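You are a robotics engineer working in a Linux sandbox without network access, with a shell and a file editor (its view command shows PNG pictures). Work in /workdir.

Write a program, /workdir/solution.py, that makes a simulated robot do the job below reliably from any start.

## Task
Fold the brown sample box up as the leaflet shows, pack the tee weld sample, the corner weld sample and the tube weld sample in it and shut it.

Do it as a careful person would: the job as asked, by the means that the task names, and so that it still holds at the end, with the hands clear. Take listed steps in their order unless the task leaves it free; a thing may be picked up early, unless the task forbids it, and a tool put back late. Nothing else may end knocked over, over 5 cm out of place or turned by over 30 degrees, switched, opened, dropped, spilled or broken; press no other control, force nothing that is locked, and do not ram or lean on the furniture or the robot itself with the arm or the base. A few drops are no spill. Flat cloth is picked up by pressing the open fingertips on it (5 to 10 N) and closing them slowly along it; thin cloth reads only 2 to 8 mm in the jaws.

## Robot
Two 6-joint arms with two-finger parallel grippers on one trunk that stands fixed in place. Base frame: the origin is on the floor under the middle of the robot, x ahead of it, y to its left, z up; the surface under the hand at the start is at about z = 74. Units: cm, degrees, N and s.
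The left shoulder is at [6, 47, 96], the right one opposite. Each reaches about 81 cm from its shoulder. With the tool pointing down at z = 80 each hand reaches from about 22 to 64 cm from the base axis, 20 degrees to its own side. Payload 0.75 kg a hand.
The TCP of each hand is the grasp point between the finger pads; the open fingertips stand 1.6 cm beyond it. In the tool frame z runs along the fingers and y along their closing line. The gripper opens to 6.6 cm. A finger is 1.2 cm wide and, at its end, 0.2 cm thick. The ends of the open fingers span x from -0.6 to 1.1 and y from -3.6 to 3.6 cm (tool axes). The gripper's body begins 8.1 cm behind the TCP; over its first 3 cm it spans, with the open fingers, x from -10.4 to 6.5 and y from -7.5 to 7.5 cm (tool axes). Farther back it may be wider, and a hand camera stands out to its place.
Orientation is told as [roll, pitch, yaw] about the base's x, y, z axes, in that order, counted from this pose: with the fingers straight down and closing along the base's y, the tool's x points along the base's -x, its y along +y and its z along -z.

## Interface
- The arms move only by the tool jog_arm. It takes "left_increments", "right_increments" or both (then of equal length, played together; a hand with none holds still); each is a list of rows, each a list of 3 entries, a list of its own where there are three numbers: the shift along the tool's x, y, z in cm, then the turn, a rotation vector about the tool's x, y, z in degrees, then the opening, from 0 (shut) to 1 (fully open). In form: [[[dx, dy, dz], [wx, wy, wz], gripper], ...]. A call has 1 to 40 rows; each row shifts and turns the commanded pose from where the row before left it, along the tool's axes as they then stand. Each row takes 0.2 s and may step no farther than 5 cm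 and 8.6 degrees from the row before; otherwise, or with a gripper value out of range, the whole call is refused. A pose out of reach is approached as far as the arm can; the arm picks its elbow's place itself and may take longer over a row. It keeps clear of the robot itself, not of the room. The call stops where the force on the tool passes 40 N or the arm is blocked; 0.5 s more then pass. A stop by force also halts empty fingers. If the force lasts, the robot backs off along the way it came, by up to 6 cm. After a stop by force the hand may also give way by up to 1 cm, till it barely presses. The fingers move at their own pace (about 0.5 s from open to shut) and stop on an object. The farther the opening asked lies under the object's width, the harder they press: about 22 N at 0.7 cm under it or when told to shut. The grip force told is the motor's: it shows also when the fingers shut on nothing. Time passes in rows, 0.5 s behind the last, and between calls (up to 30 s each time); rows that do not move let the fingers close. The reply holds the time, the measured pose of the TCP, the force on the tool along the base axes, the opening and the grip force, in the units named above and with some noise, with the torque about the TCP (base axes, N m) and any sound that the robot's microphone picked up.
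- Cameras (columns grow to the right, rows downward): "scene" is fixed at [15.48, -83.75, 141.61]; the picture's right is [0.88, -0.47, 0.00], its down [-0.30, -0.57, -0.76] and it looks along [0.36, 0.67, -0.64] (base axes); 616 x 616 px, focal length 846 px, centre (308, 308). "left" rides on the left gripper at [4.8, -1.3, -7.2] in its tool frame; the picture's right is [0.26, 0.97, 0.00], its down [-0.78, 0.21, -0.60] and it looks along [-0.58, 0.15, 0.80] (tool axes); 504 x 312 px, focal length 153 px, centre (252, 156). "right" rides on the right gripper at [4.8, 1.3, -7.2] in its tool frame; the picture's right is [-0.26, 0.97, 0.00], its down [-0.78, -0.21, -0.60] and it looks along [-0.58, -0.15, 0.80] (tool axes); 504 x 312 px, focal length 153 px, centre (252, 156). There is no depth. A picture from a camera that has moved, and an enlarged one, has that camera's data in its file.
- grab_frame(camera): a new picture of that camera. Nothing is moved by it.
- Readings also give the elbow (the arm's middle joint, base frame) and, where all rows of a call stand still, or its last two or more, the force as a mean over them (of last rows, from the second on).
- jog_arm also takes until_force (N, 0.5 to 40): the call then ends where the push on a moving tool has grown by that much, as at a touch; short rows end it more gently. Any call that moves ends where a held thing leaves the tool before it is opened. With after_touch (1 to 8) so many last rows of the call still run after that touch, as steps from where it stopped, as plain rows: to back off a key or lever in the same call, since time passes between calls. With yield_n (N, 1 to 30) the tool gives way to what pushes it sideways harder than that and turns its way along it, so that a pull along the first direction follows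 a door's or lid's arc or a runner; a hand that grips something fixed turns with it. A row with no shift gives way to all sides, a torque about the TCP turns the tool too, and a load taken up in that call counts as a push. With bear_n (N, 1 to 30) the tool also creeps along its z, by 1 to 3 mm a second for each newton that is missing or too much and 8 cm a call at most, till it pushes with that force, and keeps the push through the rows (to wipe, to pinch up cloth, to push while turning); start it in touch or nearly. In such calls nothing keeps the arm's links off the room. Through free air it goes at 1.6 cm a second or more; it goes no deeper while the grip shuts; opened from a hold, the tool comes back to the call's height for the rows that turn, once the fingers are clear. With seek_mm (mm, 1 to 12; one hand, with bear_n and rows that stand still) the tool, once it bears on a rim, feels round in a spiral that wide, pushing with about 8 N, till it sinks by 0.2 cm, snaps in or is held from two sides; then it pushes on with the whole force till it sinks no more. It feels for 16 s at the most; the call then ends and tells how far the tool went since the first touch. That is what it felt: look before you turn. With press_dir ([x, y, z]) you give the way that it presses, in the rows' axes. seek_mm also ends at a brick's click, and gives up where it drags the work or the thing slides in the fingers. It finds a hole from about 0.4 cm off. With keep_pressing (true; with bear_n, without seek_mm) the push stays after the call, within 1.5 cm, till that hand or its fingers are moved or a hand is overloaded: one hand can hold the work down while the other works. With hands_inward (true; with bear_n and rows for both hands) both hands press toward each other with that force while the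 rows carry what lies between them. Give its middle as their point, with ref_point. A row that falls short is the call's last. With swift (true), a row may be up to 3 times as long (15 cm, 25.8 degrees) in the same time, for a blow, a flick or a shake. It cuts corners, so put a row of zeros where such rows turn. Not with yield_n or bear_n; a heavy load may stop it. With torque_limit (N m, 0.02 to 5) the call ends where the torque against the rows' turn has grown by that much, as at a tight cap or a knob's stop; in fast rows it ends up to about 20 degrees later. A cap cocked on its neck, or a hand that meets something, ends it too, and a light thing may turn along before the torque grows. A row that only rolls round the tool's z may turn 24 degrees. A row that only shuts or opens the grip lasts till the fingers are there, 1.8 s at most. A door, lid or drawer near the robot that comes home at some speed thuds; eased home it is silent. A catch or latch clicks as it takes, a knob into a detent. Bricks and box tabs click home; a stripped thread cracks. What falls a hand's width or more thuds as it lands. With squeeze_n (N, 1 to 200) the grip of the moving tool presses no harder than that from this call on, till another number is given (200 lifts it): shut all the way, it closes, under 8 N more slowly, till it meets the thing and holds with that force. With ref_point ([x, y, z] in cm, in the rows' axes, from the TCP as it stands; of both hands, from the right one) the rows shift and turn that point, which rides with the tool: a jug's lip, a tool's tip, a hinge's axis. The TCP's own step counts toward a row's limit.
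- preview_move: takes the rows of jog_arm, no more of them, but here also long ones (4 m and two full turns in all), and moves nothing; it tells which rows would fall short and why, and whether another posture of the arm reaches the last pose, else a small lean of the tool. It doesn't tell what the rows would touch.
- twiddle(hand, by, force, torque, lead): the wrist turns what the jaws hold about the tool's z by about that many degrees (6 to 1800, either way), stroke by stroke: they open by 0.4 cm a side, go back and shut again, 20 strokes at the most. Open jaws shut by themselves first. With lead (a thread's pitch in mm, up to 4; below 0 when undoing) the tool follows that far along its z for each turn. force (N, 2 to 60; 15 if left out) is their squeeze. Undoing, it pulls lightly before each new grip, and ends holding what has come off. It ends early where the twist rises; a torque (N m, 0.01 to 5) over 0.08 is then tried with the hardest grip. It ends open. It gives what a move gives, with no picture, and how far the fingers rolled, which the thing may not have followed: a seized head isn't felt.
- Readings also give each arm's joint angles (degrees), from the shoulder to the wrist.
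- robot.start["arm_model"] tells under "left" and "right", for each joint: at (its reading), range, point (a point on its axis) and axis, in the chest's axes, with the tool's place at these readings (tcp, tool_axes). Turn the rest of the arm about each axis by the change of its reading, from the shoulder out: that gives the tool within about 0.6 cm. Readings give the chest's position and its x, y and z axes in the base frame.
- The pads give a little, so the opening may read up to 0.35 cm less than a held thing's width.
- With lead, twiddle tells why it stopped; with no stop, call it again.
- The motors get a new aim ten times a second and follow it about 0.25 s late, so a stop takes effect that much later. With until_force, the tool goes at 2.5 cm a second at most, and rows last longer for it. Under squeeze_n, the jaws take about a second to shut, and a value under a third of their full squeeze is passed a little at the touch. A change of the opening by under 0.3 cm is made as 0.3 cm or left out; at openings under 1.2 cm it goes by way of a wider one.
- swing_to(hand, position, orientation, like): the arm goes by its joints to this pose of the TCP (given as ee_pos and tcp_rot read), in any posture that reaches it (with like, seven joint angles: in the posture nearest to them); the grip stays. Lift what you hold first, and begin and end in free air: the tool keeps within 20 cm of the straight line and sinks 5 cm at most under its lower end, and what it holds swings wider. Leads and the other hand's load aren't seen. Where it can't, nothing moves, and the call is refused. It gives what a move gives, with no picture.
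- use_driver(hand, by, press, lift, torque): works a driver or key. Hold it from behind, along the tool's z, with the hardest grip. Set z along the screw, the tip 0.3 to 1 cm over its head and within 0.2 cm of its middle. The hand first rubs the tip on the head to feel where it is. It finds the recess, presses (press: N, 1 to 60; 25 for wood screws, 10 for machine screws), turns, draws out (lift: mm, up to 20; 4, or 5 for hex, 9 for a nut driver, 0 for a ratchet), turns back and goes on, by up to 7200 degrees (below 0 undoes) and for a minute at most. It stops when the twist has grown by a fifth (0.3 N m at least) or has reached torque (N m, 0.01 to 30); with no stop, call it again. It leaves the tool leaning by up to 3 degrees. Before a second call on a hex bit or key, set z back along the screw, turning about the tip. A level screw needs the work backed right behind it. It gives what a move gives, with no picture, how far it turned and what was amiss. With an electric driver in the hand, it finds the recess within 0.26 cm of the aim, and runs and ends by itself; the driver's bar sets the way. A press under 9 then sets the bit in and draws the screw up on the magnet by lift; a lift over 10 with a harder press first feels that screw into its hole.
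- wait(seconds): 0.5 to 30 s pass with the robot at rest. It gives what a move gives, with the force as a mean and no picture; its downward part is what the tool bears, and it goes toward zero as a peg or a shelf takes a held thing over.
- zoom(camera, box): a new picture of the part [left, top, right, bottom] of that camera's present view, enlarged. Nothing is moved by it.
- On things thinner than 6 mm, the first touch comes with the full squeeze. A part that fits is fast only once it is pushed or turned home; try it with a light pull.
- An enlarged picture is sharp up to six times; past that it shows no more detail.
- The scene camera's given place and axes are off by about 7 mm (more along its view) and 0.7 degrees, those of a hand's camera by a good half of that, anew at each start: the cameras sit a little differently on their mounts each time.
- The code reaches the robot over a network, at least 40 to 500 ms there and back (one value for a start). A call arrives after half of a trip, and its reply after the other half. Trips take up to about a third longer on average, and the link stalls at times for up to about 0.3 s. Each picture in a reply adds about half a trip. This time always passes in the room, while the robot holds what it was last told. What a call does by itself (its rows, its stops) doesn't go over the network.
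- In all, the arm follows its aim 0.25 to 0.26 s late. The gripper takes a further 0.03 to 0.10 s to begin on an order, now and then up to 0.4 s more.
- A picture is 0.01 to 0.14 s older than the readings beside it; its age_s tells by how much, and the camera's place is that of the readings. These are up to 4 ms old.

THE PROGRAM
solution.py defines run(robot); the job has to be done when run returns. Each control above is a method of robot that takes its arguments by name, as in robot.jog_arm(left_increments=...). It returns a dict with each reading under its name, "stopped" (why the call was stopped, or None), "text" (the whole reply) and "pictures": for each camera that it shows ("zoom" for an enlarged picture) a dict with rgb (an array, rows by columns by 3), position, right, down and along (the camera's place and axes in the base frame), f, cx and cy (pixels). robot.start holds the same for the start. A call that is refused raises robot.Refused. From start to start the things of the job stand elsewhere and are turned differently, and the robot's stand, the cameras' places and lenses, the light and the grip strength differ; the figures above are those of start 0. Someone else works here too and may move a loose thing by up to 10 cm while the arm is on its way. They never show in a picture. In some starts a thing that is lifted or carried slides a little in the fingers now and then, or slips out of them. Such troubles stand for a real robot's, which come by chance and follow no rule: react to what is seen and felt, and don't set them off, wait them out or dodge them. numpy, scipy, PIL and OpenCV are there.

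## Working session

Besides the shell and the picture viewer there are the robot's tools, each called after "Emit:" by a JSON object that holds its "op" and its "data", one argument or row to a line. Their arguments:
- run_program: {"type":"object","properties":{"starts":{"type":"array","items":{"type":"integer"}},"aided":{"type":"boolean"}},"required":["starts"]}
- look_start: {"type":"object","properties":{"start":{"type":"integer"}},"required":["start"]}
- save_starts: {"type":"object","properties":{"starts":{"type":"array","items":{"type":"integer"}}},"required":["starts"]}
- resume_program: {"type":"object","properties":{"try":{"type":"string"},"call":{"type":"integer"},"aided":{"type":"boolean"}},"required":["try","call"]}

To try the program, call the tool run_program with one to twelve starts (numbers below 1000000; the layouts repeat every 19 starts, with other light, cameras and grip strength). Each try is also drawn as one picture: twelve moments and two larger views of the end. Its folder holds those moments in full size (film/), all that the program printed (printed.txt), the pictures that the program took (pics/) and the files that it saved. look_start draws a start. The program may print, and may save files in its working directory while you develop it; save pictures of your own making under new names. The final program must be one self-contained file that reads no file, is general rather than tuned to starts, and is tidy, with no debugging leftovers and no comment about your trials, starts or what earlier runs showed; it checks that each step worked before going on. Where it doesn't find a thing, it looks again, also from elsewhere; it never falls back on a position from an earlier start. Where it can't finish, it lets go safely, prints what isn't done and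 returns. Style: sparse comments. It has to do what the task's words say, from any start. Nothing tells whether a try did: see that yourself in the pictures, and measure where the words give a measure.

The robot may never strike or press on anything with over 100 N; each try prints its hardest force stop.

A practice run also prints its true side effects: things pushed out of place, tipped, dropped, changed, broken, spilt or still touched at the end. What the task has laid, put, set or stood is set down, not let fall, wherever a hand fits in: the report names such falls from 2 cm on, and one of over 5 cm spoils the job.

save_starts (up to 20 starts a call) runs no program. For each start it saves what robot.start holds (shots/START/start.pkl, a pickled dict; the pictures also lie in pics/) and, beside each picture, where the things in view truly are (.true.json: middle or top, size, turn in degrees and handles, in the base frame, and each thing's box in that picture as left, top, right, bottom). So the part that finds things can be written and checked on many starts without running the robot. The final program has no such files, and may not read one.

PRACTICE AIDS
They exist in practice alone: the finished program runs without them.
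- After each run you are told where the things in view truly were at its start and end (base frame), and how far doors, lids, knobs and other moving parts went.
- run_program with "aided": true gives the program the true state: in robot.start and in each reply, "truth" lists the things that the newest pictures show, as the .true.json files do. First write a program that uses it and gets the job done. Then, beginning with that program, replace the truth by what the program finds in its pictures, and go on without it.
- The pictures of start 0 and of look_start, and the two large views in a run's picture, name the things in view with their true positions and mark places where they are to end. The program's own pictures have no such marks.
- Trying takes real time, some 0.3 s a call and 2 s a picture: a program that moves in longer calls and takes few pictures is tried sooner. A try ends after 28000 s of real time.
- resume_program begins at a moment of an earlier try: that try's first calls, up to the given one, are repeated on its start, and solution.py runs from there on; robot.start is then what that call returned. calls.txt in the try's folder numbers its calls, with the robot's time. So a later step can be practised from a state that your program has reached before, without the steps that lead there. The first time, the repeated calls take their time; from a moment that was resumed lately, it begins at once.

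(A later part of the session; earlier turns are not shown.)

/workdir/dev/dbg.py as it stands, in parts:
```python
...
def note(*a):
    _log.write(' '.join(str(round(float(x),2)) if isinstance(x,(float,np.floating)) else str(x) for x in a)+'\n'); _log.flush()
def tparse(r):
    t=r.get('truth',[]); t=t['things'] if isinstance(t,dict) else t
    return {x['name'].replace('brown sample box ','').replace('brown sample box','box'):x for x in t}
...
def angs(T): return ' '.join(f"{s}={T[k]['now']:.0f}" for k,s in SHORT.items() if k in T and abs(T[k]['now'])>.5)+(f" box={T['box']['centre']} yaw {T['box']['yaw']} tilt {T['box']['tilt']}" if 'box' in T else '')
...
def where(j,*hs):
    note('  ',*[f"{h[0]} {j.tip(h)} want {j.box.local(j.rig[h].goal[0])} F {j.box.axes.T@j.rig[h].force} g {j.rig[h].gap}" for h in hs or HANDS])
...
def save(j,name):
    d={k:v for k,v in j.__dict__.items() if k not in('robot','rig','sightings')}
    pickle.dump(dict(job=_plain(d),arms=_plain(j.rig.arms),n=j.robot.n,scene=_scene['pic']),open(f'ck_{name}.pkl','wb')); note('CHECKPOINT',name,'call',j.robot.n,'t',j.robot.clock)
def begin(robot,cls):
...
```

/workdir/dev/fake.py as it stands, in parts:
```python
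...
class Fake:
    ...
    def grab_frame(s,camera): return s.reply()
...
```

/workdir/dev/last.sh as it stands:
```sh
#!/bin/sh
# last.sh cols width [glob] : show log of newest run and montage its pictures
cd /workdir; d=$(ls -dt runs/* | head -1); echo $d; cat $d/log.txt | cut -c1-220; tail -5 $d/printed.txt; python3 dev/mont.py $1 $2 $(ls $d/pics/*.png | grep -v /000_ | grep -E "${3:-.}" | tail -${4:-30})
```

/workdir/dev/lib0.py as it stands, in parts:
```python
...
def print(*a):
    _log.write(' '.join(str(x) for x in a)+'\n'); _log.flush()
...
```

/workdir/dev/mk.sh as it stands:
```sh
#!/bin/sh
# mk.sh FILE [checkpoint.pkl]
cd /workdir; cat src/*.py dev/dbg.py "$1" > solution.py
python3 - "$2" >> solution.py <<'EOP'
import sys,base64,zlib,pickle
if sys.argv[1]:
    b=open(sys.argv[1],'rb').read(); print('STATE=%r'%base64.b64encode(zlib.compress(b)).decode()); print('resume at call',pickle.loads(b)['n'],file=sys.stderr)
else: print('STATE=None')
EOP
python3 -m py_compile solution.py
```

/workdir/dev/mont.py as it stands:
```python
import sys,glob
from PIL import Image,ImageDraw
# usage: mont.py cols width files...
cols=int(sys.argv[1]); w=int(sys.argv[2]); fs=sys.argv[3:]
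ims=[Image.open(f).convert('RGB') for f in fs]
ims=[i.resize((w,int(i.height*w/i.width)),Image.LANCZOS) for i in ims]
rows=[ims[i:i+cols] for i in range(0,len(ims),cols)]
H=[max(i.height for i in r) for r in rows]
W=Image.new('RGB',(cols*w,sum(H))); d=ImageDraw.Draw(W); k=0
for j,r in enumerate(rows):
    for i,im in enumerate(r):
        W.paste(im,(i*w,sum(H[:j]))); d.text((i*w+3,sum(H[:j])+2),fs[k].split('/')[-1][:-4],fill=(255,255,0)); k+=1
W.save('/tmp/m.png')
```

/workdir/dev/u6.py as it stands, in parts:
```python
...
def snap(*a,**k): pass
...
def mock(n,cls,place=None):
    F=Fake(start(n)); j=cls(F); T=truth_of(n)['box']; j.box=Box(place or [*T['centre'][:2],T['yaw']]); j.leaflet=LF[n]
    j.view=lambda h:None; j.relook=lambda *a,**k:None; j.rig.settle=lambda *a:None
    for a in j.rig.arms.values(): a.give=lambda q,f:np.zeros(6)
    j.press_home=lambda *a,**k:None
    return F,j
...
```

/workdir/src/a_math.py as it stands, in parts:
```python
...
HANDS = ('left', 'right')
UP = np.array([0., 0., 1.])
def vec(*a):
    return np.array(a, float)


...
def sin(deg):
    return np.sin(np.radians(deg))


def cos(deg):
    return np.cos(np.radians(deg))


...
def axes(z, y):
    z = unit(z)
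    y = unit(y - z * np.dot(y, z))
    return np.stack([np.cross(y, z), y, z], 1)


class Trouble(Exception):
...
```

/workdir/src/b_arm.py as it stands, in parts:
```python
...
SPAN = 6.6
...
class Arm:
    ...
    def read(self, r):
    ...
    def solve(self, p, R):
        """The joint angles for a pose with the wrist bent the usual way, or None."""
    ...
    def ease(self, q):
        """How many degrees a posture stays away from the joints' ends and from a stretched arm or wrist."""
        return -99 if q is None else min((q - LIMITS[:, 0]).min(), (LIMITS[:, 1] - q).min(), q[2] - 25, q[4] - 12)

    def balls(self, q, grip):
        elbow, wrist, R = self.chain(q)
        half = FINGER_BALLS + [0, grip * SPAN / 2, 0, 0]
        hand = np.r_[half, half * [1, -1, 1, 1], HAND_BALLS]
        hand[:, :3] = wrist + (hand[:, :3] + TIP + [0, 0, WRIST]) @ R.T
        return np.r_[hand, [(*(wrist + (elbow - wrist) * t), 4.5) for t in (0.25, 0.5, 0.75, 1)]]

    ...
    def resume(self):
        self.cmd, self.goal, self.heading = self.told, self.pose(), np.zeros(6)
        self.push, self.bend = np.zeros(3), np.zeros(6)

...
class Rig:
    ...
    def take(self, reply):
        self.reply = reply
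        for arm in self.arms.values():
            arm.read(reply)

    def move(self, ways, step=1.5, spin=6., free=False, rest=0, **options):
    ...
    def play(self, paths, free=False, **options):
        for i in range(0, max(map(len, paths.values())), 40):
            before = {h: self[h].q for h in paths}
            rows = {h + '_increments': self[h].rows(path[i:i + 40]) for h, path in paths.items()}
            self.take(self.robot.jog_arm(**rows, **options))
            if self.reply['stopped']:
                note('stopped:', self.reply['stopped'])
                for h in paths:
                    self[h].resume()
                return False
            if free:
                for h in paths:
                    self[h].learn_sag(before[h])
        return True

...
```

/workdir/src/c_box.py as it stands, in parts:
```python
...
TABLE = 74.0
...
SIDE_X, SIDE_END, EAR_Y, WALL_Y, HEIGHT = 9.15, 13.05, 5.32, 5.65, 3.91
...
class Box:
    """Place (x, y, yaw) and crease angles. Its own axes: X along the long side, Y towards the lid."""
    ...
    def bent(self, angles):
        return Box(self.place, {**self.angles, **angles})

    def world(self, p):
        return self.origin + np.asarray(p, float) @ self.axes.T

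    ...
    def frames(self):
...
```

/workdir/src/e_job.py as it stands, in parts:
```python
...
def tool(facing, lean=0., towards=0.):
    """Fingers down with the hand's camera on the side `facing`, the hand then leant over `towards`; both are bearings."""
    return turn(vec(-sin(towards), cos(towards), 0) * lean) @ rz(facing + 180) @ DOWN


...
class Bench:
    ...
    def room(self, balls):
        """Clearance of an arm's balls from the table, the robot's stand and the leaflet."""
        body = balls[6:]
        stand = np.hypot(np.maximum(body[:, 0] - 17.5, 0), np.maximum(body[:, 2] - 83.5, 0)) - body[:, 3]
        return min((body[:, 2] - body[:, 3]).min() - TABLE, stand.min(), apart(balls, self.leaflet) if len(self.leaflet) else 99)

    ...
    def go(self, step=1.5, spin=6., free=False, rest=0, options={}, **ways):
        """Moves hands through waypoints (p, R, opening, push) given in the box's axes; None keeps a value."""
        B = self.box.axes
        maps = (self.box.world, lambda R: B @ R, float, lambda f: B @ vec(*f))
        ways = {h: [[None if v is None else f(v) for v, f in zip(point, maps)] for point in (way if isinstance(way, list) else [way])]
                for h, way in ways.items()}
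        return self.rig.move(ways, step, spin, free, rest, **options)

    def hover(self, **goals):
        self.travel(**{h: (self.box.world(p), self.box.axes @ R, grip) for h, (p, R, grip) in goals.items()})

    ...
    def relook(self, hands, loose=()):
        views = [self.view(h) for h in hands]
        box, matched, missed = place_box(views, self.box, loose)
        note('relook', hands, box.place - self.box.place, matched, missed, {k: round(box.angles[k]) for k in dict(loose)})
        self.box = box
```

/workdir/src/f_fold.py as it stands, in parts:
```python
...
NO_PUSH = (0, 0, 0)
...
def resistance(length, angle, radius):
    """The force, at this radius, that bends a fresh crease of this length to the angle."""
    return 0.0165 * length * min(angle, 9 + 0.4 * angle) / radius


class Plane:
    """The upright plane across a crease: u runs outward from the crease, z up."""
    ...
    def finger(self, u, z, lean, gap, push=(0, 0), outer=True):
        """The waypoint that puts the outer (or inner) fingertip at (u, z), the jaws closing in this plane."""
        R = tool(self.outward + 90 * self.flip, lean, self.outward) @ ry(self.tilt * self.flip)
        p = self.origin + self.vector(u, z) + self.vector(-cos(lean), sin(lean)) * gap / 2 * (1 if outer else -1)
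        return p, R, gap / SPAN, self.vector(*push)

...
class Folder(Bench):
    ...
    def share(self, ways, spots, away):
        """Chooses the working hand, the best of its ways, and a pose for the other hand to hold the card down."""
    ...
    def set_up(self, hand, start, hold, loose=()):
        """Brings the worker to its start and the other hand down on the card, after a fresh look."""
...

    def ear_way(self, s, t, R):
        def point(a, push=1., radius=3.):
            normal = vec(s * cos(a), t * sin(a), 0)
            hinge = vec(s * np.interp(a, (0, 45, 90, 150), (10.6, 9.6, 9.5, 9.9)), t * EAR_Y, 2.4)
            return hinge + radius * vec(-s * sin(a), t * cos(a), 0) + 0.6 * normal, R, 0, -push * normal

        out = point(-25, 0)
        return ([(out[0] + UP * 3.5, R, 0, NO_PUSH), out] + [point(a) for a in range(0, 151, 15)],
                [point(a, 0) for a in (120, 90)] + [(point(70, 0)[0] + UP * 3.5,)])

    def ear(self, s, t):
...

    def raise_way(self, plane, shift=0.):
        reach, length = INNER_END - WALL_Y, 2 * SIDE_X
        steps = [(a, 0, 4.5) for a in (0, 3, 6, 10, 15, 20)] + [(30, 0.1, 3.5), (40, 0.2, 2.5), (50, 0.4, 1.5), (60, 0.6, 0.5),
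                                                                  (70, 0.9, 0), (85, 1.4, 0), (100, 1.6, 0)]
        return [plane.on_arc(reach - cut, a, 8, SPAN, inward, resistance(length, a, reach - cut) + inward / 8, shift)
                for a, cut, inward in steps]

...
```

```bash
cd /workdir && dev/last.sh 5 380 . 20
```

```text
runs/028_start8
share right 5 margin 2.71 hold [-6.    0.    0.52] [-0.44  0.    0.9 ] [-0.64 -0.71 -0.31]
relook ('left', 'right') [-0.12 -0.15 -0.11] 165 50 {}
edge [ 3.52 -0.04]
lifted [2.9  1.99]
rs=32 box=[35.8, -3.6, 74.1] yaw -35.0 tilt 0
low [ 4.47 -0.04] rs=10 box=[35.8, -3.6, 74.1] yaw -36.0 tilt 0
SNAP 36 t=61.0 arc rs=131 box=[35.8, -3.6, 74.1] yaw -36.0 tilt 0
   l [-6.36  0.08  0.5 ] want [-6.    0.    0.52] F [ 1.71  0.37 22.8 ] g 0.0 r [3.63 0.18 2.95] want [ 4.1  -0.    2.86] F [4.27 3.47 4.7 ] g 6.59
   miss [ 0.46 -0.18 -0.09]
   miss [ 0.47 -0.15 -0.03]
   miss [ 0.47 -0.11 -0.03]
   miss [0.45 0.03 0.02]
SNAP 41 t=64.6 peak rs=130 box=[35.8, -3.6, 74.1] yaw -36.0 tilt 0
   l [-6.36  0.08  0.49] want [-6.    0.    0.52] F [ 0.71 -0.97 22.3 ] g 0.0 r [ 3.82 -0.1   2.83] want [ 5.58 -0.33  2.75] F [ 1.36  7.66 -0.5 ] g 6.59
relook ('left', 'right') [-0.57  0.31 -0.3 ] 136 10 {('side', 1): 71}
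SNAP 45 t=66.4 rest rs=74 box=[35.8, -3.6, 74.1] yaw -36.0 tilt 0
share left 3 margin 3 hold [3.   0.   0.62] [ 0.32 -0.56  0.77] [-0.88  0.12  0.45]
relook ('left', 'right') [-0.02 -0.12 -0.02] 137 18 {}
edge [3.64 0.27]
lifted [3.47 1.25]
lifted [1.29 3.39]
ls=7 rs=74 box=[36.0, -4.0, 74.1] yaw -36.0 tilt 0
low [4.19 0.39] ls=7 rs=74 box=[36.0, -4.0, 74.1] yaw -36.0 tilt 0
SNAP 62 t=94.6 arc ls=123 rs=74 box=[36.3, -4.4, 74.1] yaw -35.0 tilt 0
   l [-3.77 -0.31  3.29] want [-4.1  -0.    3.03] F [-12.48   1.62   5.9 ] g 6.59 r [ 3.93 -0.25  0.48] want [ 3.   -0.    0.62] F [ 0.29  1.46 20.5 ] g 0.0
   miss [-0.32  0.31 -0.26]
   miss [-0.02 -0.03  0.19]
   miss [ 0.14 -0.07  0.17]
   miss [ 0.19 -0.22  0.03]
SNAP 67 t=98.3 peak ls=121 rs=74 box=[36.3, -4.4, 74.1] yaw -35.0 tilt 0
   l [-3.99  0.24  2.98] want [-4.11 -0.    3.13] F [-16.65   3.41   3.8 ] g 6.59 r [ 3.93 -0.27  0.48] want [ 3.   -0.    0.62] F [ 1.74  1.52 20.7 ] g 0.0
relook ('left', 'right') [ 0.35 -0.51  0.31] 165 14 {('side', -1): 70}
SNAP 71 t=100.3 rest ls=66 rs=74 box=[36.3, -4.4, 74.1] yaw -35.0 tilt 0
CHECKPOINT sides call 71 t 100.3
```

```bash
cd /workdir && cat > dev/f3.py <<'EOF'
def run(robot):
    j=begin(robot,Folder)
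    j.ear(-1,1); j.ear(-1,-1); j.ear(1,1); j.ear(1,-1); snap(j); save(j,'ears')
EOF
dev/mk.sh dev/f3.py runs/028_start8/ck_sides.pkl
```

```text
resume at call 71
```

Emit:
{"op": "resume_program", "data": {
  "try": "028_start8",
  "call": 71,
  "aided": true
}}

```text
start 8: the program ran to its end; ended at 189 s after 57 calls; force stops 1, the hardest at 40 N; side effects: lab box is still touched; picture: runs/029_start8/film.png
truly, at the start (base frame, cm): brown sample box middle [36.2, -3.8, 74.1], turned -35.0 degrees; tee weld sample middle [39.6, 24.8, 75.0], turned -35.0 degrees; brown sample box inside top [36.3, -3.6, 74.3], turned -35.0 degrees; corner weld sample middle [23.7, 20.0, 75.0], turned 99.0 degrees; tube weld sample middle [62.7, -18.0, 75.0], turned 59.0 degrees; brown sample box right front ear middle [40.7, -16.5, 74.1], turned to -0.0 degrees (shut 90.0, open 0.0); brown sample box right side middle [45.2, -10.2, 74.1], turned to 0.0 degrees (shut 90.0, open 0.0); brown sample box wall top middle [30.4, -11.8, 74.1], turned to -0.0 degrees (shut 90.0, open 0.0); brown sample box front wall middle [31.7, -10.0, 74.1], turned to -0.0 degrees (shut 90.0, open 0.0); brown sample box inner wall middle [29.1, -13.7, 74.1], turned to -0.0 degrees (shut 90.0, open 0.0); brown sample box right back ear middle [49.6, -4.0, 74.1], turned to 0.0 degrees (shut 90.0, open 0.0); brown sample box left lid wing middle [36.6, 14.3, 74.1], turned to 0.0 degrees (shut 90.0, open 0.0); brown sample box left back ear middle [31.5, 8.8, 74.1], turned to 0.0 degrees (shut 90.0, open 0.0); brown sample box back wall middle [40.6, 2.5, 74.1], turned to -0.0 degrees (shut 90.0, open 0.0); brown sample box left front ear middle [22.6, -3.7, 74.1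], turned to -0.0 degrees (shut 90.0, open 0.0); brown sample box left side middle [27.1, 2.7, 74.1], turned to 0.0 degrees (shut 90.0, open 0.0)
truly, at the end (base frame, cm): brown sample box middle [38.1, -9.0, 74.1], turned -26.0 degrees; tee weld sample middle [39.6, 24.8, 75.0], turned -35.0 degrees; brown sample box inside top [38.2, -8.9, 74.3], turned -26.0 degrees; corner weld sample middle [23.7, 20.0, 75.0], turned 99.0 degrees; tube weld sample middle [62.7, -18.0, 75.0], turned 59.0 degrees; brown sample box right front ear middle [43.4, -20.2, 76.0], turned to -0.0 degrees (shut 90.0, open 0.0); brown sample box left side middle [28.9, -4.5, 75.8], turned to 55.0 degrees (shut 90.0, open 0.0); brown sample box back wall middle [41.5, -2.2, 74.1], turned to 0.1 degrees (shut 90.0, open 0.0); brown sample box front wall middle [34.7, -15.9, 74.2], turned to 0.7 degrees (shut 90.0, open 0.0); brown sample box left back ear middle [32.6, 2.0, 76.1], turned to 16.2 degrees (shut 90.0, open 0.0); brown sample box right side middle [46.8, -13.3, 76.0], turned to 73.7 degrees (shut 90.0, open 0.0); brown sample box wall top middle [33.7, -17.9, 74.2], turned to -0.0 degrees (shut 90.0, open 0.0); brown sample box left front ear middle [25.5, -11.4, 75.7], turned to 0.0 degrees (shut 90.0, open 0.0); brown sample box inner wall middle [32.7, -19.9, 74.2], turned to -0.0 degrees (shut 90.0, open 0.0); brown sample box right back ear middle [50.1, -6.5, 76.0], turned to 0.0 degrees (shut 90.0, open 0.0); brown sample box lid middle [44.6, 4.2, 74.2], turned to 0.0 degrees (shut 90.0, open 0.0)
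truly, parts that move: brown sample box right front ear turns from 90 (shut) to 0 (open) degrees: -0 at the start, -0 to -0 on the way, -0 at the end; brown sample box right side turns from 90 (shut) to 0 (open) degrees: 0 at the start, 0 to 132.7 on the way, 73.7 at the end; brown sample box wall top turns from 90 (shut) to 0 (open) degrees: -0 at the start, -0 to -0 on the way, -0 at the end; brown sample box front wall turns from 90 (shut) to 0 (open) degrees: -0 at the start, -0 to 1 on the way, 0.7 at the end; brown sample box inner wall turns from 90 (shut) to 0 (open) degrees: -0 at the start, -0 to -0 on the way, -0 at the end; brown sample box right back ear turns from 90 (shut) to 0 (open) degrees: 0 at the start, 0 to 0 on the way, 0 at the end; brown sample box left lid wing turns from 90 (shut) to 0 (open) degrees: 0 at the start, 0 to 0.2 on the way, 0.2 at the end; brown sample box left back ear turns from 90 (shut) to 0 (open) degrees: 0 at the start, 0 to 26.9 on the way, 16.2 at the end
```

```bash
cd /workdir && dev/last.sh 5 380 zoom 10
```

```text
runs/029_start8
share left 26 margin 3 hold [3.   0.   0.62] [ 0.32 -0.56  0.77] [-0.88  0.12  0.45]
relook ['left'] [-0.18 -0.1  -1.18] 26 11 {}
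stopped: stopped in row 15 (left hand): the force on the tool passed its limit at 40 N (the readings are from after the stop); the commanded pose is now the measured one
   miss [0. 0. 0.]
SNAP 76 t=114.7 peak ls=86 rs=74 lbe=27 fw=1 box=[37.1, -5.6, 74.2] yaw -35.0 tilt 0
   l [-7.29  7.98  2.59] want [-7.29  7.98  2.59] F [ 1.6  -0.79  0.7 ] g 0.0 r [3.75 0.24 0.69] want [2.49 0.43 0.62] F [0.47 1.36 2.6 ] g 0.0
relook ('left', 'right') [-0.24  0.22 -2.61] 18 122 {('back ear', -1): 80, ('side', -1): 70}
SNAP 80 t=117.5 rest ls=66 rs=74 lbe=16 fw=1 box=[38.3, -9.3, 74.2] yaw -27.0 tilt 0
share left 26 margin 2.29 hold [3.   0.   0.62] [ 0.32 -0.56  0.77] [-0.88  0.12  0.45]
relook ['left'] [0. 0. 0.] 0 47 {}
   miss [0.14 0.02 0.1 ]
   miss [-0.06  0.08 -0.17]
   miss [-0.18  0.06 -0.15]
   miss [ 0.07 -0.02  0.17]
SNAP 89 t=132.2 peak ls=66 rs=74 lbe=16 fw=1 box=[38.3, -9.3, 74.2] yaw -27.0 tilt 0
   l [-7.92 -2.92  2.48] want [-7.9  -2.92  2.37] F [-12.89   5.79   3.  ] g 0.0 r [3.92 0.35 0.64] want [2.79 0.53 0.62] F [1.59 0.28 1.4 ] g 0.0
relook ('left', 'right') [ 0.13 -0.38  0.74] 15 127 {('front ear', -1): 80, ('side', -1): 70}
SNAP 93 t=134.6 rest ls=66 rs=74 lbe=16 fw=1 box=[38.3, -9.3, 74.2] yaw -27.0 tilt 0
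share right 126 margin 2.48 hold [-6.   0.   0.4] [-0.21  0.    0.98] [-0.69  0.71 -0.15]
relook ('left', 'right') [ 0.95 -1.82  2.33] 20 155 {}
   miss [-1.73 -1.12 -2.44]
   miss [-0.4  -0.38 -0.52]
   miss [-0.05 -0.19 -0.16]
   miss [-0.03  0.03  0.2 ]
SNAP 106 t=158.9 peak ls=55 rs=74 lbe=16 fw=1 box=[38.1, -9.1, 74.1] yaw -26.0 tilt 0
   l [-6.16 -0.1   0.42] want [-6.   0.   0.4] F [ 2.9  -0.21 18.6 ] g 0.0 r [7.89 2.93 2.18] want [6.11 1.69 0.06] F [ 0.73  4.04 -0.3 ] g 0.0
relook ('left', 'right') [ 1.33 -2.72  9.04] 97 53 {('back ear', 1): 80, ('side', 1): 71}
SNAP 110 t=161.7 rest ls=55 rs=74 lbe=16 fw=1 box=[38.1, -9.1, 74.1] yaw -26.0 tilt 0
share right 48 margin 2.95 hold [-3.    0.    0.52] [-0.38  0.22  0.9 ] [-0.9  -0.29 -0.31]
relook ('left', 'right') [ 0.45 -0.04  0.71] 118 72 {}
   miss [-0.99 -0.88 -1.64]
   miss [-0.2  -0.31 -0.22]
   miss [-0.11  0.02  0.19]
   miss [0.11 0.24 0.38]
SNAP 123 t=186.1 peak ls=55 rs=74 lbe=16 fw=1 box=[38.1, -9.0, 74.1] yaw -26.0 tilt 0
   l [-3.18  0.13  0.51] want [-3.    0.    0.52] F [ 3.23 -1.5  18.3 ] g 0.0 r [ 7.78 -3.27  2.28] want [ 6.93 -3.76  1.36] F [-2.64 -6.28 -2.3 ] g 0.0
relook ('left', 'right') [-0.04 -0.03 -0.76] 50 67 {('front ear', 1): 80, ('side', 1): 77}
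SNAP 127 t=188.5 rest ls=55 rs=74 lbe=16 fw=1 box=[38.1, -9.0, 74.1] yaw -26.0 tilt 0
SNAP 128 t=188.5  ls=55 rs=74 lbe=16 fw=1 box=[38.1, -9.0, 74.1] yaw -26.0 tilt 0
CHECKPOINT ears call 128 t 188.5
```

View /tmp/m.png

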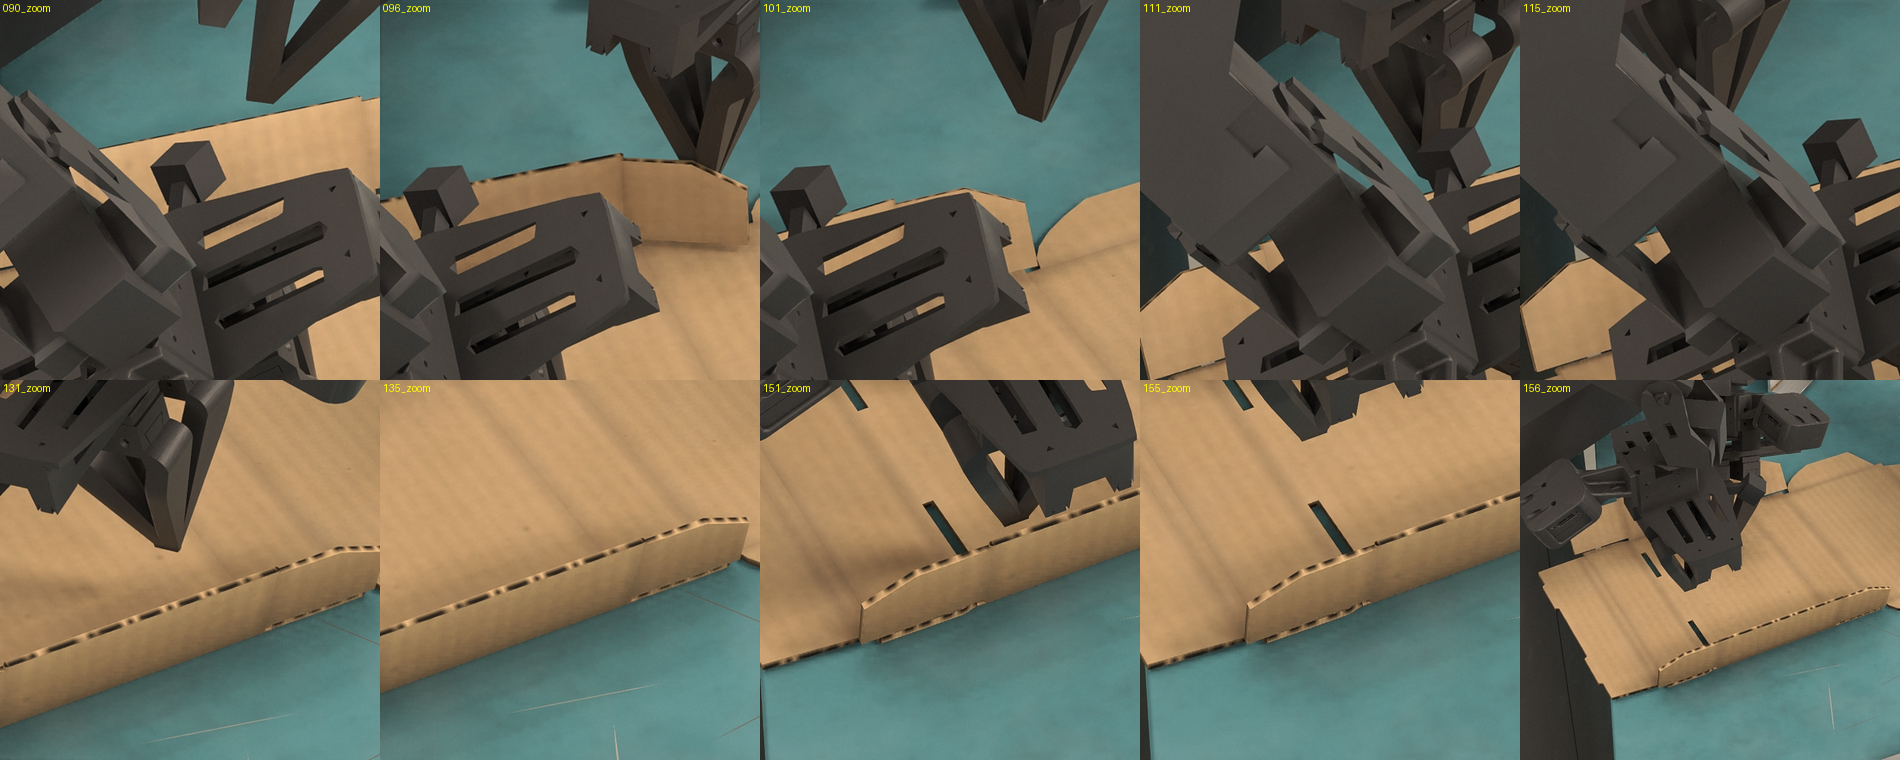

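```bash
cd /workdir && python3 - <<'EOF'
s=open('src/f_fold.py').read()
a=s.index("    def ear_way"); b=s.index("    def raise_way")
s=s[:a]+'''    def ear_way(self, s, t, flip, tilt, lean=20):
        """The pad of one finger leads an ear round, while the other finger passes over the side."""
        name, way = ('front ear' if t < 0 else 'back ear', s), []
        for a in range(-15, 156, 17):
            force = resistance(3.4, max(a, 0), 2.8)
            side = self.box.angles['side', s] + 13 * force * cos(a)
            Q, shift = Box((0, 0, 0), {('side', s): side, name: a}).frames()[name]
            tip = Q @ vec(s * (SIDE_X + 2.3), t * (EAR_Y + 2.8), 0) + shift - UP * TABLE
            towards = np.degrees(np.arctan2(t * sin(20 + 0.6 * a), s * cos(20 + 0.6 * a)))
            p, R, grip, _ = Plane(tip[:2], towards, flip, tilt).finger(0, tip[2], lean, SPAN)
            way.append((p, R, grip, force * Q[:, 2]))
        return way

    def ear(self, s, t):
        ways = [self.ear_way(s, t, flip, tilt) for flip in (1, -1) for tilt in (0, 10, -10, 20, -20)]
        hand, i, hold = self.share([(way, (i % 5 + 1) // 2 * 0.4) for i, way in enumerate(ways)], [(-3 * s, 0), (-6 * s, 0)], 90 + 90 * s)
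        way = ways[i]
        self.set_up(hand, (way[0][0] - way[0][1][:, 2] * 4, *way[0][1:3]), hold)
        self.go(**{hand: way[0]}, free=True)
        self.go(**{hand: way[1:]}, step=0.6)
        snap(self, (s * 9, t * 5, 2), 7, 'arc'); where(self)
        back = [(p, R, grip, NO_PUSH) for p, R, grip, _ in way[-2:-7:-2]]
        self.go(**{hand: back + [(back[-1][0] - back[-1][1][:, 2] * 4,)]}, step=1.2)
        name = ('front ear' if t < 0 else 'back ear', s)
        self.box = self.box.bent({name: 80})
        self.relook(HANDS, {name: 15, ('side', s): 8})
        snap(self, (s * 9, t * 5, 2), 7, 'rest')

'''+s[b:]
open('src/f_fold.py','w').write(s)
s=open('src/b_arm.py').read()
s=s.replace("""                for h in paths:
                    self[h].resume()
                return False""","""                for arm in self.arms.values():
                    arm.resume()
                raise Trouble('a hand was stopped')""")
open('src/b_arm.py','w').write(s)
EOF
cat >> dev/dbg.py <<'EOF'
def guard(f):
    def run(robot):
        j=begin(robot,Folder)
        try: f(j)
        except Trouble as e:
            note('TROUBLE',e); snap(j); where(j)
    return run
EOF
cat > dev/f3.py <<'EOF'
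@guard
def run(j):
    j.ear(-1,1); j.ear(-1,-1); j.ear(1,1); j.ear(1,-1); snap(j); save(j,'ears')
EOF
dev/mk.sh dev/f3.py runs/028_start8/ck_sides.pkl
```

```text
resume at call 71
```

Emit:
{"op": "resume_program", "data": {
  "try": "028_start8",
  "call": 71,
  "aided": true
}}

```text
start 8: the program ran to its end; ended at 115 s after 10 calls; force stops 0; side effects: lab box is still touched; picture: runs/030_start8/film.png
truly, at the start (base frame, cm): brown sample box middle [36.2, -3.8, 74.1], turned -35.0 degrees; tee weld sample middle [39.6, 24.8, 75.0], turned -35.0 degrees; brown sample box inside top [36.3, -3.6, 74.3], turned -35.0 degrees; corner weld sample middle [23.7, 20.0, 75.0], turned 99.0 degrees; tube weld sample middle [62.7, -18.0, 75.0], turned 59.0 degrees; brown sample box right front ear middle [40.7, -16.5, 74.1], turned to -0.0 degrees (shut 90.0, open 0.0); brown sample box right side middle [45.2, -10.2, 74.1], turned to 0.0 degrees (shut 90.0, open 0.0); brown sample box wall top middle [30.4, -11.8, 74.1], turned to -0.0 degrees (shut 90.0, open 0.0); brown sample box front wall middle [31.7, -10.0, 74.1], turned to -0.0 degrees (shut 90.0, open 0.0); brown sample box inner wall middle [29.1, -13.7, 74.1], turned to -0.0 degrees (shut 90.0, open 0.0); brown sample box right back ear middle [49.6, -4.0, 74.1], turned to 0.0 degrees (shut 90.0, open 0.0); brown sample box left lid wing middle [36.6, 14.3, 74.1], turned to 0.0 degrees (shut 90.0, open 0.0); brown sample box left back ear middle [31.5, 8.8, 74.1], turned to 0.0 degrees (shut 90.0, open 0.0); brown sample box back wall middle [40.6, 2.5, 74.1], turned to -0.0 degrees (shut 90.0, open 0.0); brown sample box left front ear middle [22.6, -3.7, 74.1],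 turned to -0.0 degrees (shut 90.0, open 0.0); brown sample box left side middle [27.1, 2.7, 74.1], turned to 0.0 degrees (shut 90.0, open 0.0)
truly, at the end (base frame, cm): brown sample box middle [36.3, -4.4, 74.1], turned -35.0 degrees; tee weld sample middle [39.6, 24.8, 75.0], turned -35.0 degrees; brown sample box inside top [36.4, -4.2, 74.3], turned -35.0 degrees; corner weld sample middle [23.7, 20.0, 75.0], turned 99.0 degrees; tube weld sample middle [62.7, -18.0, 75.0], turned 59.0 degrees; brown sample box right side middle [44.2, -9.9, 76.0], turned to 74.0 degrees (shut 90.0, open 0.0); brown sample box left back ear middle [32.4, 4.9, 77.0], turned to 87.1 degrees (shut 90.0, open 0.0); brown sample box front wall middle [31.9, -10.7, 74.2], turned to 0.0 degrees (shut 90.0, open 0.0); brown sample box right front ear middle [39.8, -16.3, 76.0], turned to -0.0 degrees (shut 90.0, open 0.0); brown sample box wall top middle [30.6, -12.5, 74.2], turned to -0.0 degrees (shut 90.0, open 0.0); brown sample box back wall middle [40.6, 1.9, 74.1], turned to 0.1 degrees (shut 90.0, open 0.0); brown sample box left side middle [27.8, 1.5, 75.7], turned to 53.6 degrees (shut 90.0, open 0.0); brown sample box right back ear middle [48.5, -3.7, 76.0], turned to 0.0 degrees (shut 90.0, open 0.0); brown sample box inner wall middle [29.3, -14.4, 74.2], turned to -0.0 degrees (shut 90.0, open 0.0); brown sample box left lid wing middle [36.5, 13.7, 74.2], turned to -0.0 degrees (shut 90.0, open 0.0); brown sample box lid middle [44.7, 7.7, 74.2], turned to -0.1 degrees (shut 90.0, open 0.0)
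truly, parts that move: brown sample box right front ear turns from 90 (shut) to 0 (open) degrees: -0 at the start, -0 to -0 on the way, -0 at the end; brown sample box right side turns from 90 (shut) to 0 (open) degrees: 0 at the start, 0 to 74 on the way, 74 at the end; brown sample box wall top turns from 90 (shut) to 0 (open) degrees: -0 at the start, -0 to -0 on the way, -0 at the end; brown sample box front wall turns from 90 (shut) to 0 (open) degrees: -0 at the start, -0 to -0 on the way, 0 at the end; brown sample box inner wall turns from 90 (shut) to 0 (open) degrees: -0 at the start, -0 to -0 on the way, -0 at the end; brown sample box right back ear turns from 90 (shut) to 0 (open) degrees: 0 at the start, 0 to 0 on the way, 0 at the end; brown sample box left lid wing turns from 90 (shut) to 0 (open) degrees: 0 at the start, 0 to 0 on the way, -0 at the end; brown sample box left back ear turns from 90 (shut) to 0 (open) degrees: 0 at the start, 0 to 167 on the way, 87.1 at the end
```

```bash
cd /workdir && dev/last.sh 5 380 zoom 10
```

```text
runs/030_start8
share left 0 margin 3 hold [3.   0.   0.62] [ 0.32 -0.56  0.77] [-0.88  0.12  0.45]
relook ['left'] [-0.13  0.01 -0.17] 105 7 {}
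SNAP 76 t=110.2 arc ls=50 rs=74 lbe=167 box=[36.3, -4.4, 74.1] yaw -35.0 tilt 0
   l [-10.67  -0.52   3.77] want [-10.66  -0.01   3.91] F [-6.47  2.58  2.6 ] g 6.59 r [3.43 0.   0.51] want [2.53 0.27 0.62] F [ 1.21  2.25 20.2 ] g 0.0
relook ('left', 'right') [0.26 0.09 0.4 ] 176 6 {('back ear', -1): 94, ('side', -1): 57}
SNAP 80 t=113.8 rest ls=54 rs=74 lbe=87 box=[36.3, -4.4, 74.1] yaw -35.0 tilt 0
TROUBLE the hands cannot both get at the box
SNAP 81 t=113.8  ls=54 rs=74 lbe=87 box=[36.3, -4.4, 74.1] yaw -35.0 tilt 0
   l [-6.68  4.55  7.76] want [-6.63  4.71  7.97] F [12.38 -4.02 -4.5 ] g 6.59 r [ 3.27 -0.25  0.51] want [2.37 0.03 0.62] F [ 0.8   0.94 20.5 ] g 0.0
```

```bash
cd /workdir && cat > dev/f5.py <<'EOF'
@guard
def run(j):
    h='left'; R=j.box.axes.T@j.rig[h].goal[1]
    R=tool(270,8,0)
    A=lambda: angs(tparse(j.robot.grab_frame(camera=h)))
    P=lambda a,f=0: (vec(-9.15-3*cos(a)+0.4*sin(a),0,0.15+3*sin(a)+0.4*cos(a)),R,0,(-f*sin(a),0,-f*cos(a)))
    j.hover(left=(vec(-8,0,6),R,0)); j.go(left=P(90)); note(A())
    for a in (60,54,48,42,34,24):
        j.go(left=P(a,0.8),step=0.5); x=A(); j.go(left=P(85),step=0.8); note(a,x,'->',A())
    for a in (60,75,90,105):
        pass
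EOF
dev/mk.sh dev/f5.py runs/028_start8/ck_sides.pkl
```

```text
resume at call 71
```

Emit:
{"op": "resume_program", "data": {
  "try": "028_start8",
  "call": 71,
  "aided": true
}}

```text
start 8: the program ran to its end; ended at 124 s after 27 calls; force stops 0; side effects: lab box is still touched; picture: runs/031_start8/film.png
truly, at the start (base frame, cm): brown sample box middle [36.2, -3.8, 74.1], turned -35.0 degrees; tee weld sample middle [39.6, 24.8, 75.0], turned -35.0 degrees; brown sample box inside top [36.3, -3.6, 74.3], turned -35.0 degrees; corner weld sample middle [23.7, 20.0, 75.0], turned 99.0 degrees; tube weld sample middle [62.7, -18.0, 75.0], turned 59.0 degrees; brown sample box right front ear middle [40.7, -16.5, 74.1], turned to -0.0 degrees (shut 90.0, open 0.0); brown sample box right side middle [45.2, -10.2, 74.1], turned to 0.0 degrees (shut 90.0, open 0.0); brown sample box wall top middle [30.4, -11.8, 74.1], turned to -0.0 degrees (shut 90.0, open 0.0); brown sample box front wall middle [31.7, -10.0, 74.1], turned to -0.0 degrees (shut 90.0, open 0.0); brown sample box inner wall middle [29.1, -13.7, 74.1], turned to -0.0 degrees (shut 90.0, open 0.0); brown sample box right back ear middle [49.6, -4.0, 74.1], turned to 0.0 degrees (shut 90.0, open 0.0); brown sample box left lid wing middle [36.6, 14.3, 74.1], turned to 0.0 degrees (shut 90.0, open 0.0); brown sample box left back ear middle [31.5, 8.8, 74.1], turned to 0.0 degrees (shut 90.0, open 0.0); brown sample box back wall middle [40.6, 2.5, 74.1], turned to -0.0 degrees (shut 90.0, open 0.0); brown sample box left front ear middle [22.6, -3.7, 74.1], turned to -0.0 degrees (shut 90.0, open 0.0); brown sample box left side middle [27.1, 2.7, 74.1],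 turned to 0.0 degrees (shut 90.0, open 0.0)
truly, at the end (base frame, cm): brown sample box middle [36.3, -4.4, 74.1], turned -35.0 degrees; tee weld sample middle [39.6, 24.8, 75.0], turned -35.0 degrees; brown sample box inside top [36.4, -4.2, 74.3], turned -35.0 degrees; corner weld sample middle [23.7, 20.0, 75.0], turned 99.0 degrees; tube weld sample middle [62.7, -18.0, 75.0], turned 59.0 degrees; brown sample box left side middle [27.7, 1.6, 75.6], turned to 49.6 degrees (shut 90.0, open 0.0); brown sample box right side middle [44.2, -9.9, 76.0], turned to 74.0 degrees (shut 90.0, open 0.0); brown sample box front wall middle [31.9, -10.6, 74.2], turned to 0.0 degrees (shut 90.0, open 0.0); brown sample box left back ear middle [32.0, 7.8, 75.6], turned to 0.1 degrees (shut 90.0, open 0.0); brown sample box right front ear middle [39.8, -16.3, 76.0], turned to -0.0 degrees (shut 90.0, open 0.0); brown sample box left front ear middle [23.3, -4.8, 75.6], turned to 0.0 degrees (shut 90.0, open 0.0); brown sample box wall top middle [30.6, -12.5, 74.2], turned to -0.0 degrees (shut 90.0, open 0.0); brown sample box back wall middle [40.6, 1.9, 74.1], turned to 0.1 degrees (shut 90.0, open 0.0); brown sample box right back ear middle [48.5, -3.7, 76.0], turned to 0.0 degrees (shut 90.0, open 0.0); brown sample box inner wall middle [29.3, -14.4, 74.2], turned to -0.0 degrees (shut 90.0, open 0.0); brown sample box left lid wing middle [36.5, 13.7, 74.2], turned to -0.0 degrees (shut 90.0, open 0.0)
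truly, parts that move: brown sample box right front ear turns from 90 (shut) to 0 (open) degrees: -0 at the start, -0 to -0 on the way, -0 at the end; brown sample box right side turns from 90 (shut) to 0 (open) degrees: 0 at the start, 0 to 74 on the way, 74 at the end; brown sample box wall top turns from 90 (shut) to 0 (open) degrees: -0 at the start, -0 to -0 on the way, -0 at the end; brown sample box front wall turns from 90 (shut) to 0 (open) degrees: -0 at the start, -0 to -0 on the way, 0 at the end; brown sample box inner wall turns from 90 (shut) to 0 (open) degrees: -0 at the start, -0 to -0 on the way, -0 at the end; brown sample box right back ear turns from 90 (shut) to 0 (open) degrees: 0 at the start, 0 to 0 on the way, 0 at the end; brown sample box left lid wing turns from 90 (shut) to 0 (open) degrees: 0 at the start, 0 to 0 on the way, -0 at the end; brown sample box left back ear turns from 90 (shut) to 0 (open) degrees: 0 at the start, 0 to 0.1 on the way, 0.1 at the end
```

```bash
cd /workdir && dev/last.sh 5 380 left 10
```

```text
runs/031_start8
ls=66 rs=74 box=[36.3, -4.4, 74.1] yaw -35.0 tilt 0
60 ls=54 rs=74 box=[36.3, -4.4, 74.1] yaw -35.0 tilt 0 -> ls=53 rs=74 box=[36.3, -4.4, 74.1] yaw -35.0 tilt 0
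54 ls=46 rs=74 box=[36.3, -4.4, 74.1] yaw -35.0 tilt 0 -> ls=52 rs=74 box=[36.3, -4.4, 74.1] yaw -35.0 tilt 0
48 ls=42 rs=74 box=[36.3, -4.4, 74.1] yaw -35.0 tilt 0 -> ls=52 rs=74 box=[36.3, -4.4, 74.1] yaw -35.0 tilt 0
42 ls=40 rs=74 box=[36.3, -4.4, 74.1] yaw -35.0 tilt 0 -> ls=52 rs=74 box=[36.3, -4.4, 74.1] yaw -35.0 tilt 0
34 ls=34 rs=74 box=[36.3, -4.4, 74.1] yaw -35.0 tilt 0 -> ls=52 rs=74 box=[36.3, -4.4, 74.1] yaw -35.0 tilt 0
24 ls=26 rs=74 box=[36.3, -4.4, 74.1] yaw -35.0 tilt 0 -> ls=50 rs=74 box=[36.3, -4.4, 74.1] yaw -35.0 tilt 0
```

```bash
cd /workdir
cat dev/fake.py dev/u6.py dev/u7.py; cat dev/lib.py
```

```text
# kinematic stand-in for the robot: checks paths offline
class Fake:
    class Refused(Exception): pass
    def __init__(s,S):
        s.start=S; s.arms={h:Arm(h,S) for h in HANDS}; s.cmd={h:a.told for h,a in s.arms.items()}; s.q={h:a.q for h,a in s.arms.items()}; s.g={h:1. for h in HANDS}; s.clock=0; s.log=[]
    def reply(s):
        r=dict(s.start,clock=round(s.clock,1),stopped=None,text='')
        for h,a in s.arms.items():
            p,R=s.cmd[h]; q=s.q[h]; k=-a.side
            r[h+'_ee_pos']=list(p); r[h+'_tcp_rot']=Rotation.from_matrix(R@DOWN.T).as_euler('xyz',degrees=True); r[h+'_joint angles']=[k*q[0],q[1],0,q[2],k*q[3],q[4],k*q[5]]; r[h+'_finger_gap']=6.6*s.g[h]
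        return r
    def jog_arm(s,**kw):
        rows={h:kw[h+'_increments'] for h in HANDS if h+'_increments' in kw}; n=len(next(iter(rows.values()))); assert all(len(r)==n for r in rows.values()) and 0<n<=40
        for i in range(n):
            for h in rows:
                d,w,g=rows[h][i]; assert np.linalg.norm(d)<=5 and np.linalg.norm(w)<=8.6 and 0<=g<=1,(d,w,g)
                p,R=s.cmd[h]; s.cmd[h]=(p+R@d,R@turn(w)); s.g[h]=g; a=s.arms[h]; q=a.ik(s.cmd[h][0]+s.cmd[h][1]@TIP,s.cmd[h][1],s.q[h]); assert q is not None; s.q[h]=q
            B={h:s.arms[h].balls(s.q[h],s.g[h]) for h in HANDS}
            s.log.append((s.clock+.2*i,apart(*B.values()),*[s.arms[h].ease(s.q[h]) for h in HANDS],*[(B[h][6:,2]-B[h][6:,3]).min()-74 for h in HANDS]))
        s.clock+=.2*n+.7; return s.reply()
    def grab_frame(s,camera): return s.reply()
    def zoom(s,**k): return s.reply()
    def wait(s,seconds): s.clock+=seconds; return s.reply()
    def report(s,tag=''):
        if s.log: L=np.array(s.log); print(f'{tag:14s} t={s.clock:.0f} apart/easeL/easeR/lowL/lowR',L.min(0)[1:].round(1)); s.log=[]
exec(open('/workdir/dev/lib.py').read()); exec(open('/workdir/dev/fake.py').read())
LF=pickle.load(open('/workdir/dev/leaflets.pkl','rb'))
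def snap(*a,**k): pass
def where(*a): pass
def mock(n,cls,place=None):
    F=Fake(start(n)); j=cls(F); T=truth_of(n)['box']; j.box=Box(place or [*T['centre'][:2],T['yaw']]); j.leaflet=LF[n]
    j.view=lambda h:None; j.relook=lambda *a,**k:None; j.rig.settle=lambda *a:None
    for a in j.rig.arms.values(): a.give=lambda q,f:np.zeros(6)
    j.press_home=lambda *a,**k:None
    return F,j
if __name__=='__main__':
    F,j=mock(int(sys.argv[1]),Folder,eval(sys.argv[2]) if len(sys.argv)>2 else None)
    for k,*a in (('side',1),('side',-1),('ear',-1,1),('ear',-1,-1),('ear',1,1),('ear',1,-1),('raise_front',),('roll_front',)):
        t=time.time(); getattr(j,k)(*a); F.report(f'{k}{a} {time.time()-t:.1f}')
__name__='x'; exec(open('/workdir/dev/u6.py').read())
F,j=mock(7,Folder); j.leaflet=np.zeros((0,4))
class Got(Exception): pass
def note(*a):
    if a[0]=='share': raise Got(a[1][0],a[2],a[4])
for yaw in eval(sys.argv[1]):
    for x,y in product((34,38,42),(-6,0,6)):
        row=[]; j.box=Box((x,y,yaw))
        for k,*a in (('side',1),('side',-1),('ear',-1,1),('ear',-1,-1),('ear',1,1),('ear',1,-1),('raise_front',),('roll_front',)):
            try: getattr(j,k)(*a)
            except Got as g: h,i,m=g.args; row.append(f'{m:3.1f}{h}'+(f'{(0,10,-10,20,-20)[i%5]:+03d}' if k!='ear' else f'{(8,18,28)[i//8%3]:02d}'))
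            except Trouble: row.append('  --  ')
        print(yaw,x,f'{y:2d}',*row,flush=True)
import sys,os,glob,pickle,json
def note(*a): print(*a)
for _f in sorted(glob.glob('/workdir/src/*.py')): exec(compile(open(_f).read(),_f,'exec'))
np.set_printoptions(precision=2,suppress=True,linewidth=200)
def start(n): return pickle.load(open(f'/workdir/shots/{n}/start.pkl','rb'))
def newest(): return max(glob.glob('/workdir/runs/*'),key=os.path.getmtime)
import time
def truth_of(n):
    t=json.load(open(f'/workdir/shots/{n}/pics/000_scene.true.json'))['things']
    for k in ('left','right'): t+=json.load(open(f'/workdir/shots/{n}/pics/000_{k}.true.json'))['things']
    return {x['name'].replace('brown sample box ','').replace('brown sample box','box'):x for x in t}
def draw(v,box,k=1):
    im=cv2.resize(v.rgb.astype(np.uint8),None,fx=k,fy=k,interpolation=cv2.INTER_CUBIC)
    i,f,uv,n=v.outline(box.frames()); off,ok=v.edges(uv,n,2)
    for u,o,g in zip(uv,off,ok): cv2.circle(im,(int(u[0]*k),int(u[1]*k)),1,(0,255,0) if g and abs(o)<1.2 else (255,0,0),-1)
    return im
def sheet(ims,cols,w=None,path='/tmp/m.png'):
    if w: ims=[cv2.resize(i,(w,int(i.shape[0]*w/i.shape[1])),interpolation=cv2.INTER_AREA) for i in ims]
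    H=max(i.shape[0] for i in ims);W=max(i.shape[1] for i in ims); out=np.zeros((H*((len(ims)+cols-1)//cols),W*cols,3),np.uint8)
    for k,i in enumerate(ims): out[k//cols*H:k//cols*H+i.shape[0],k%cols*W:k%cols*W+i.shape[1]]=i
    cv2.imwrite(path,out[...,::-1])
```

```bash
cd /workdir && python3 - <<'EOF'
s=open('src/f_fold.py').read()
a=s.index("    def ear_way"); b=s.index("    def raise_way")
s=s[:a]+'''    def ear_way(self, s, t, flip, tilt, lean, middle, roll):
        """The pad of one finger leads an ear round, while the other finger passes over the side."""
        name, way = ('front ear' if t < 0 else 'back ear', s), []
        for a in range(-15, 130, 18):
            force = resistance(3.4, max(a, 0), 2.8)
            side = self.box.angles['side', s] + 10 * force * cos(a)
            Q, shift = Box((0, 0, 0), {('side', s): side, name: a}).frames()[name]
            tip = Q @ vec(s * (SIDE_X + 2.6), t * (EAR_Y + 2.8), 0) + shift - UP * TABLE
            towards = np.degrees(np.arctan2(t * sin(middle + roll * (a - 60)), s * cos(middle + roll * (a - 60))))
            p, R, grip, _ = Plane(tip[:2], towards, flip, tilt).finger(0, tip[2], lean, SPAN)
            way.append((p, R, grip, 0.7 * force * Q[:, 2]))
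        return way

    def ear(self, s, t):
        kinds = list(product((1, -1), (0, 12, -12), (20, 14), (45, 60, 75), (0.6, 0.3)))
        ways = [(self.ear_way(s, t, *k), abs(k[1]) / 25 + (20 - k[2]) / 12 + abs(k[3] - 55) / 60 + 0.6 - k[4]) for k in kinds]
        hand, i, hold = self.share(ways, [(-3 * s, 0), (-6 * s, 0)], 90 + 90 * s)
        way = ways[i][0]
        note(kinds[i])
        self.set_up(hand, (way[0][0] - way[0][1][:, 2] * 4, *way[0][1:3]), hold)
        self.go(**{hand: way[0]}, free=True)
        self.go(**{hand: way[1:]}, step=0.6)
        snap(self, (s * 9, t * 5, 2), 7, 'arc'); where(self)
        back = [(p, R, grip, NO_PUSH) for p, R, grip, _ in way[-2:-7:-2]]
        self.go(**{hand: back + [(back[-1][0] - back[-1][1][:, 2] * 4,)]}, step=1.2)
        name = ('front ear' if t < 0 else 'back ear', s)
        self.box = self.box.bent({name: 70})
        self.relook(HANDS, {name: 15, ('side', s): 8})
        snap(self, (s * 9, t * 5, 2), 7, 'rest')

'''+s[b:]
open('src/f_fold.py','w').write(s)
EOF
cat > /tmp/a.py <<'EOF'
__name__='x'; exec(open('/workdir/dev/u6.py').read())
F,j=mock(8,Folder,(36.3,-4.4,-35)); j.box=j.box.bent({('side',1):74,('side',-1):66})
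for s,t in ((-1,-1),):
  for hand in HANDS:
    out=[]
    for k in product((1,-1),(0,12,-12),(20,14),(45,60,75),(0.6,0.3)):
        way=j.ear_way(s,t,*k); arm=j.rig[hand]; Q=[arm.solve(j.box.world(p),j.box.axes@R) for p,R,*_ in way]
        e=min(arm.ease(q) for q in Q)
        if e>0: out.append((round(min(e/4,min(j.room(arm.balls(q,1)) for q in Q)),1),k,round(e),Q[0].round(),Q[-1].round()))
    for o in sorted(out,key=lambda o:-o[0])[:6]: print(hand,*o)
EOF
python3 /tmp/a.py
```

```text
left 1.2 (-1, 12, 14, 45, 0.6) 23 [-70.  44.  79.  -3.  39.  59.] [-71.  44.  75.  21.  60. -41.]
left 0.7 (-1, 12, 14, 60, 0.6) 22 [-71.  43.  80.   5.  39.  37.] [-71.  46.  71.  20.  66. -55.]
left 0.6 (-1, 0, 14, 45, 0.6) 14 [-74.  48.  69.  11.  52.  45.] [-68.  51.  59.  12.  76. -34.]
left 0.6 (-1, 0, 14, 75, 0.3) 11 [-74.  52.  62.  15.  68.  -8.] [-68.  52.  58.  11.  79. -42.]
left 0.5 (-1, 0, 14, 45, 0.3) 14 [-74.  49.  66.  14.  58.  21.] [-69.  50.  62.  15.  71. -15.]
left 0.5 (-1, 0, 14, 60, 0.6) 12 [-74.  49.  67.  14.  56.  29.] [-68.  52.  58.  10.  80. -47.]
right 1.5 (1, 12, 14, 45, 0.6) 23 [ 69.  45.  77. -11.  74.  20.] [ 71.  40.  84. -21.  49. -56.]
right 0.9 (1, 0, 14, 45, 0.6) 30 [ 71.  37.  91. -16.  57.  25.] [ 66.  37.  88.  -5.  42. -72.]
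right 0.7 (1, 12, 14, 60, 0.6) 24 [ 71.  44.  78. -14.  71.   9.] [ 70.  38.  88. -19.  43. -72.]
right 0.6 (1, 0, 14, 60, 0.6) 28 [ 71.  36.  92. -18.  53.  12.] [ 65.  37.  88.   1.  41. -92.]
right 0.6 (1, -12, 14, 75, 0.3) 14 [ 67.  30. 105.  -6.  26. -37.] [  60.   37.   88.   18.   42. -105.]
right 0.6 (-1, 0, 14, 75, 0.3) 16 [ 70.  33.  98. -17.  41. 155.] [64. 37. 88. -1. 41. 94.]
```

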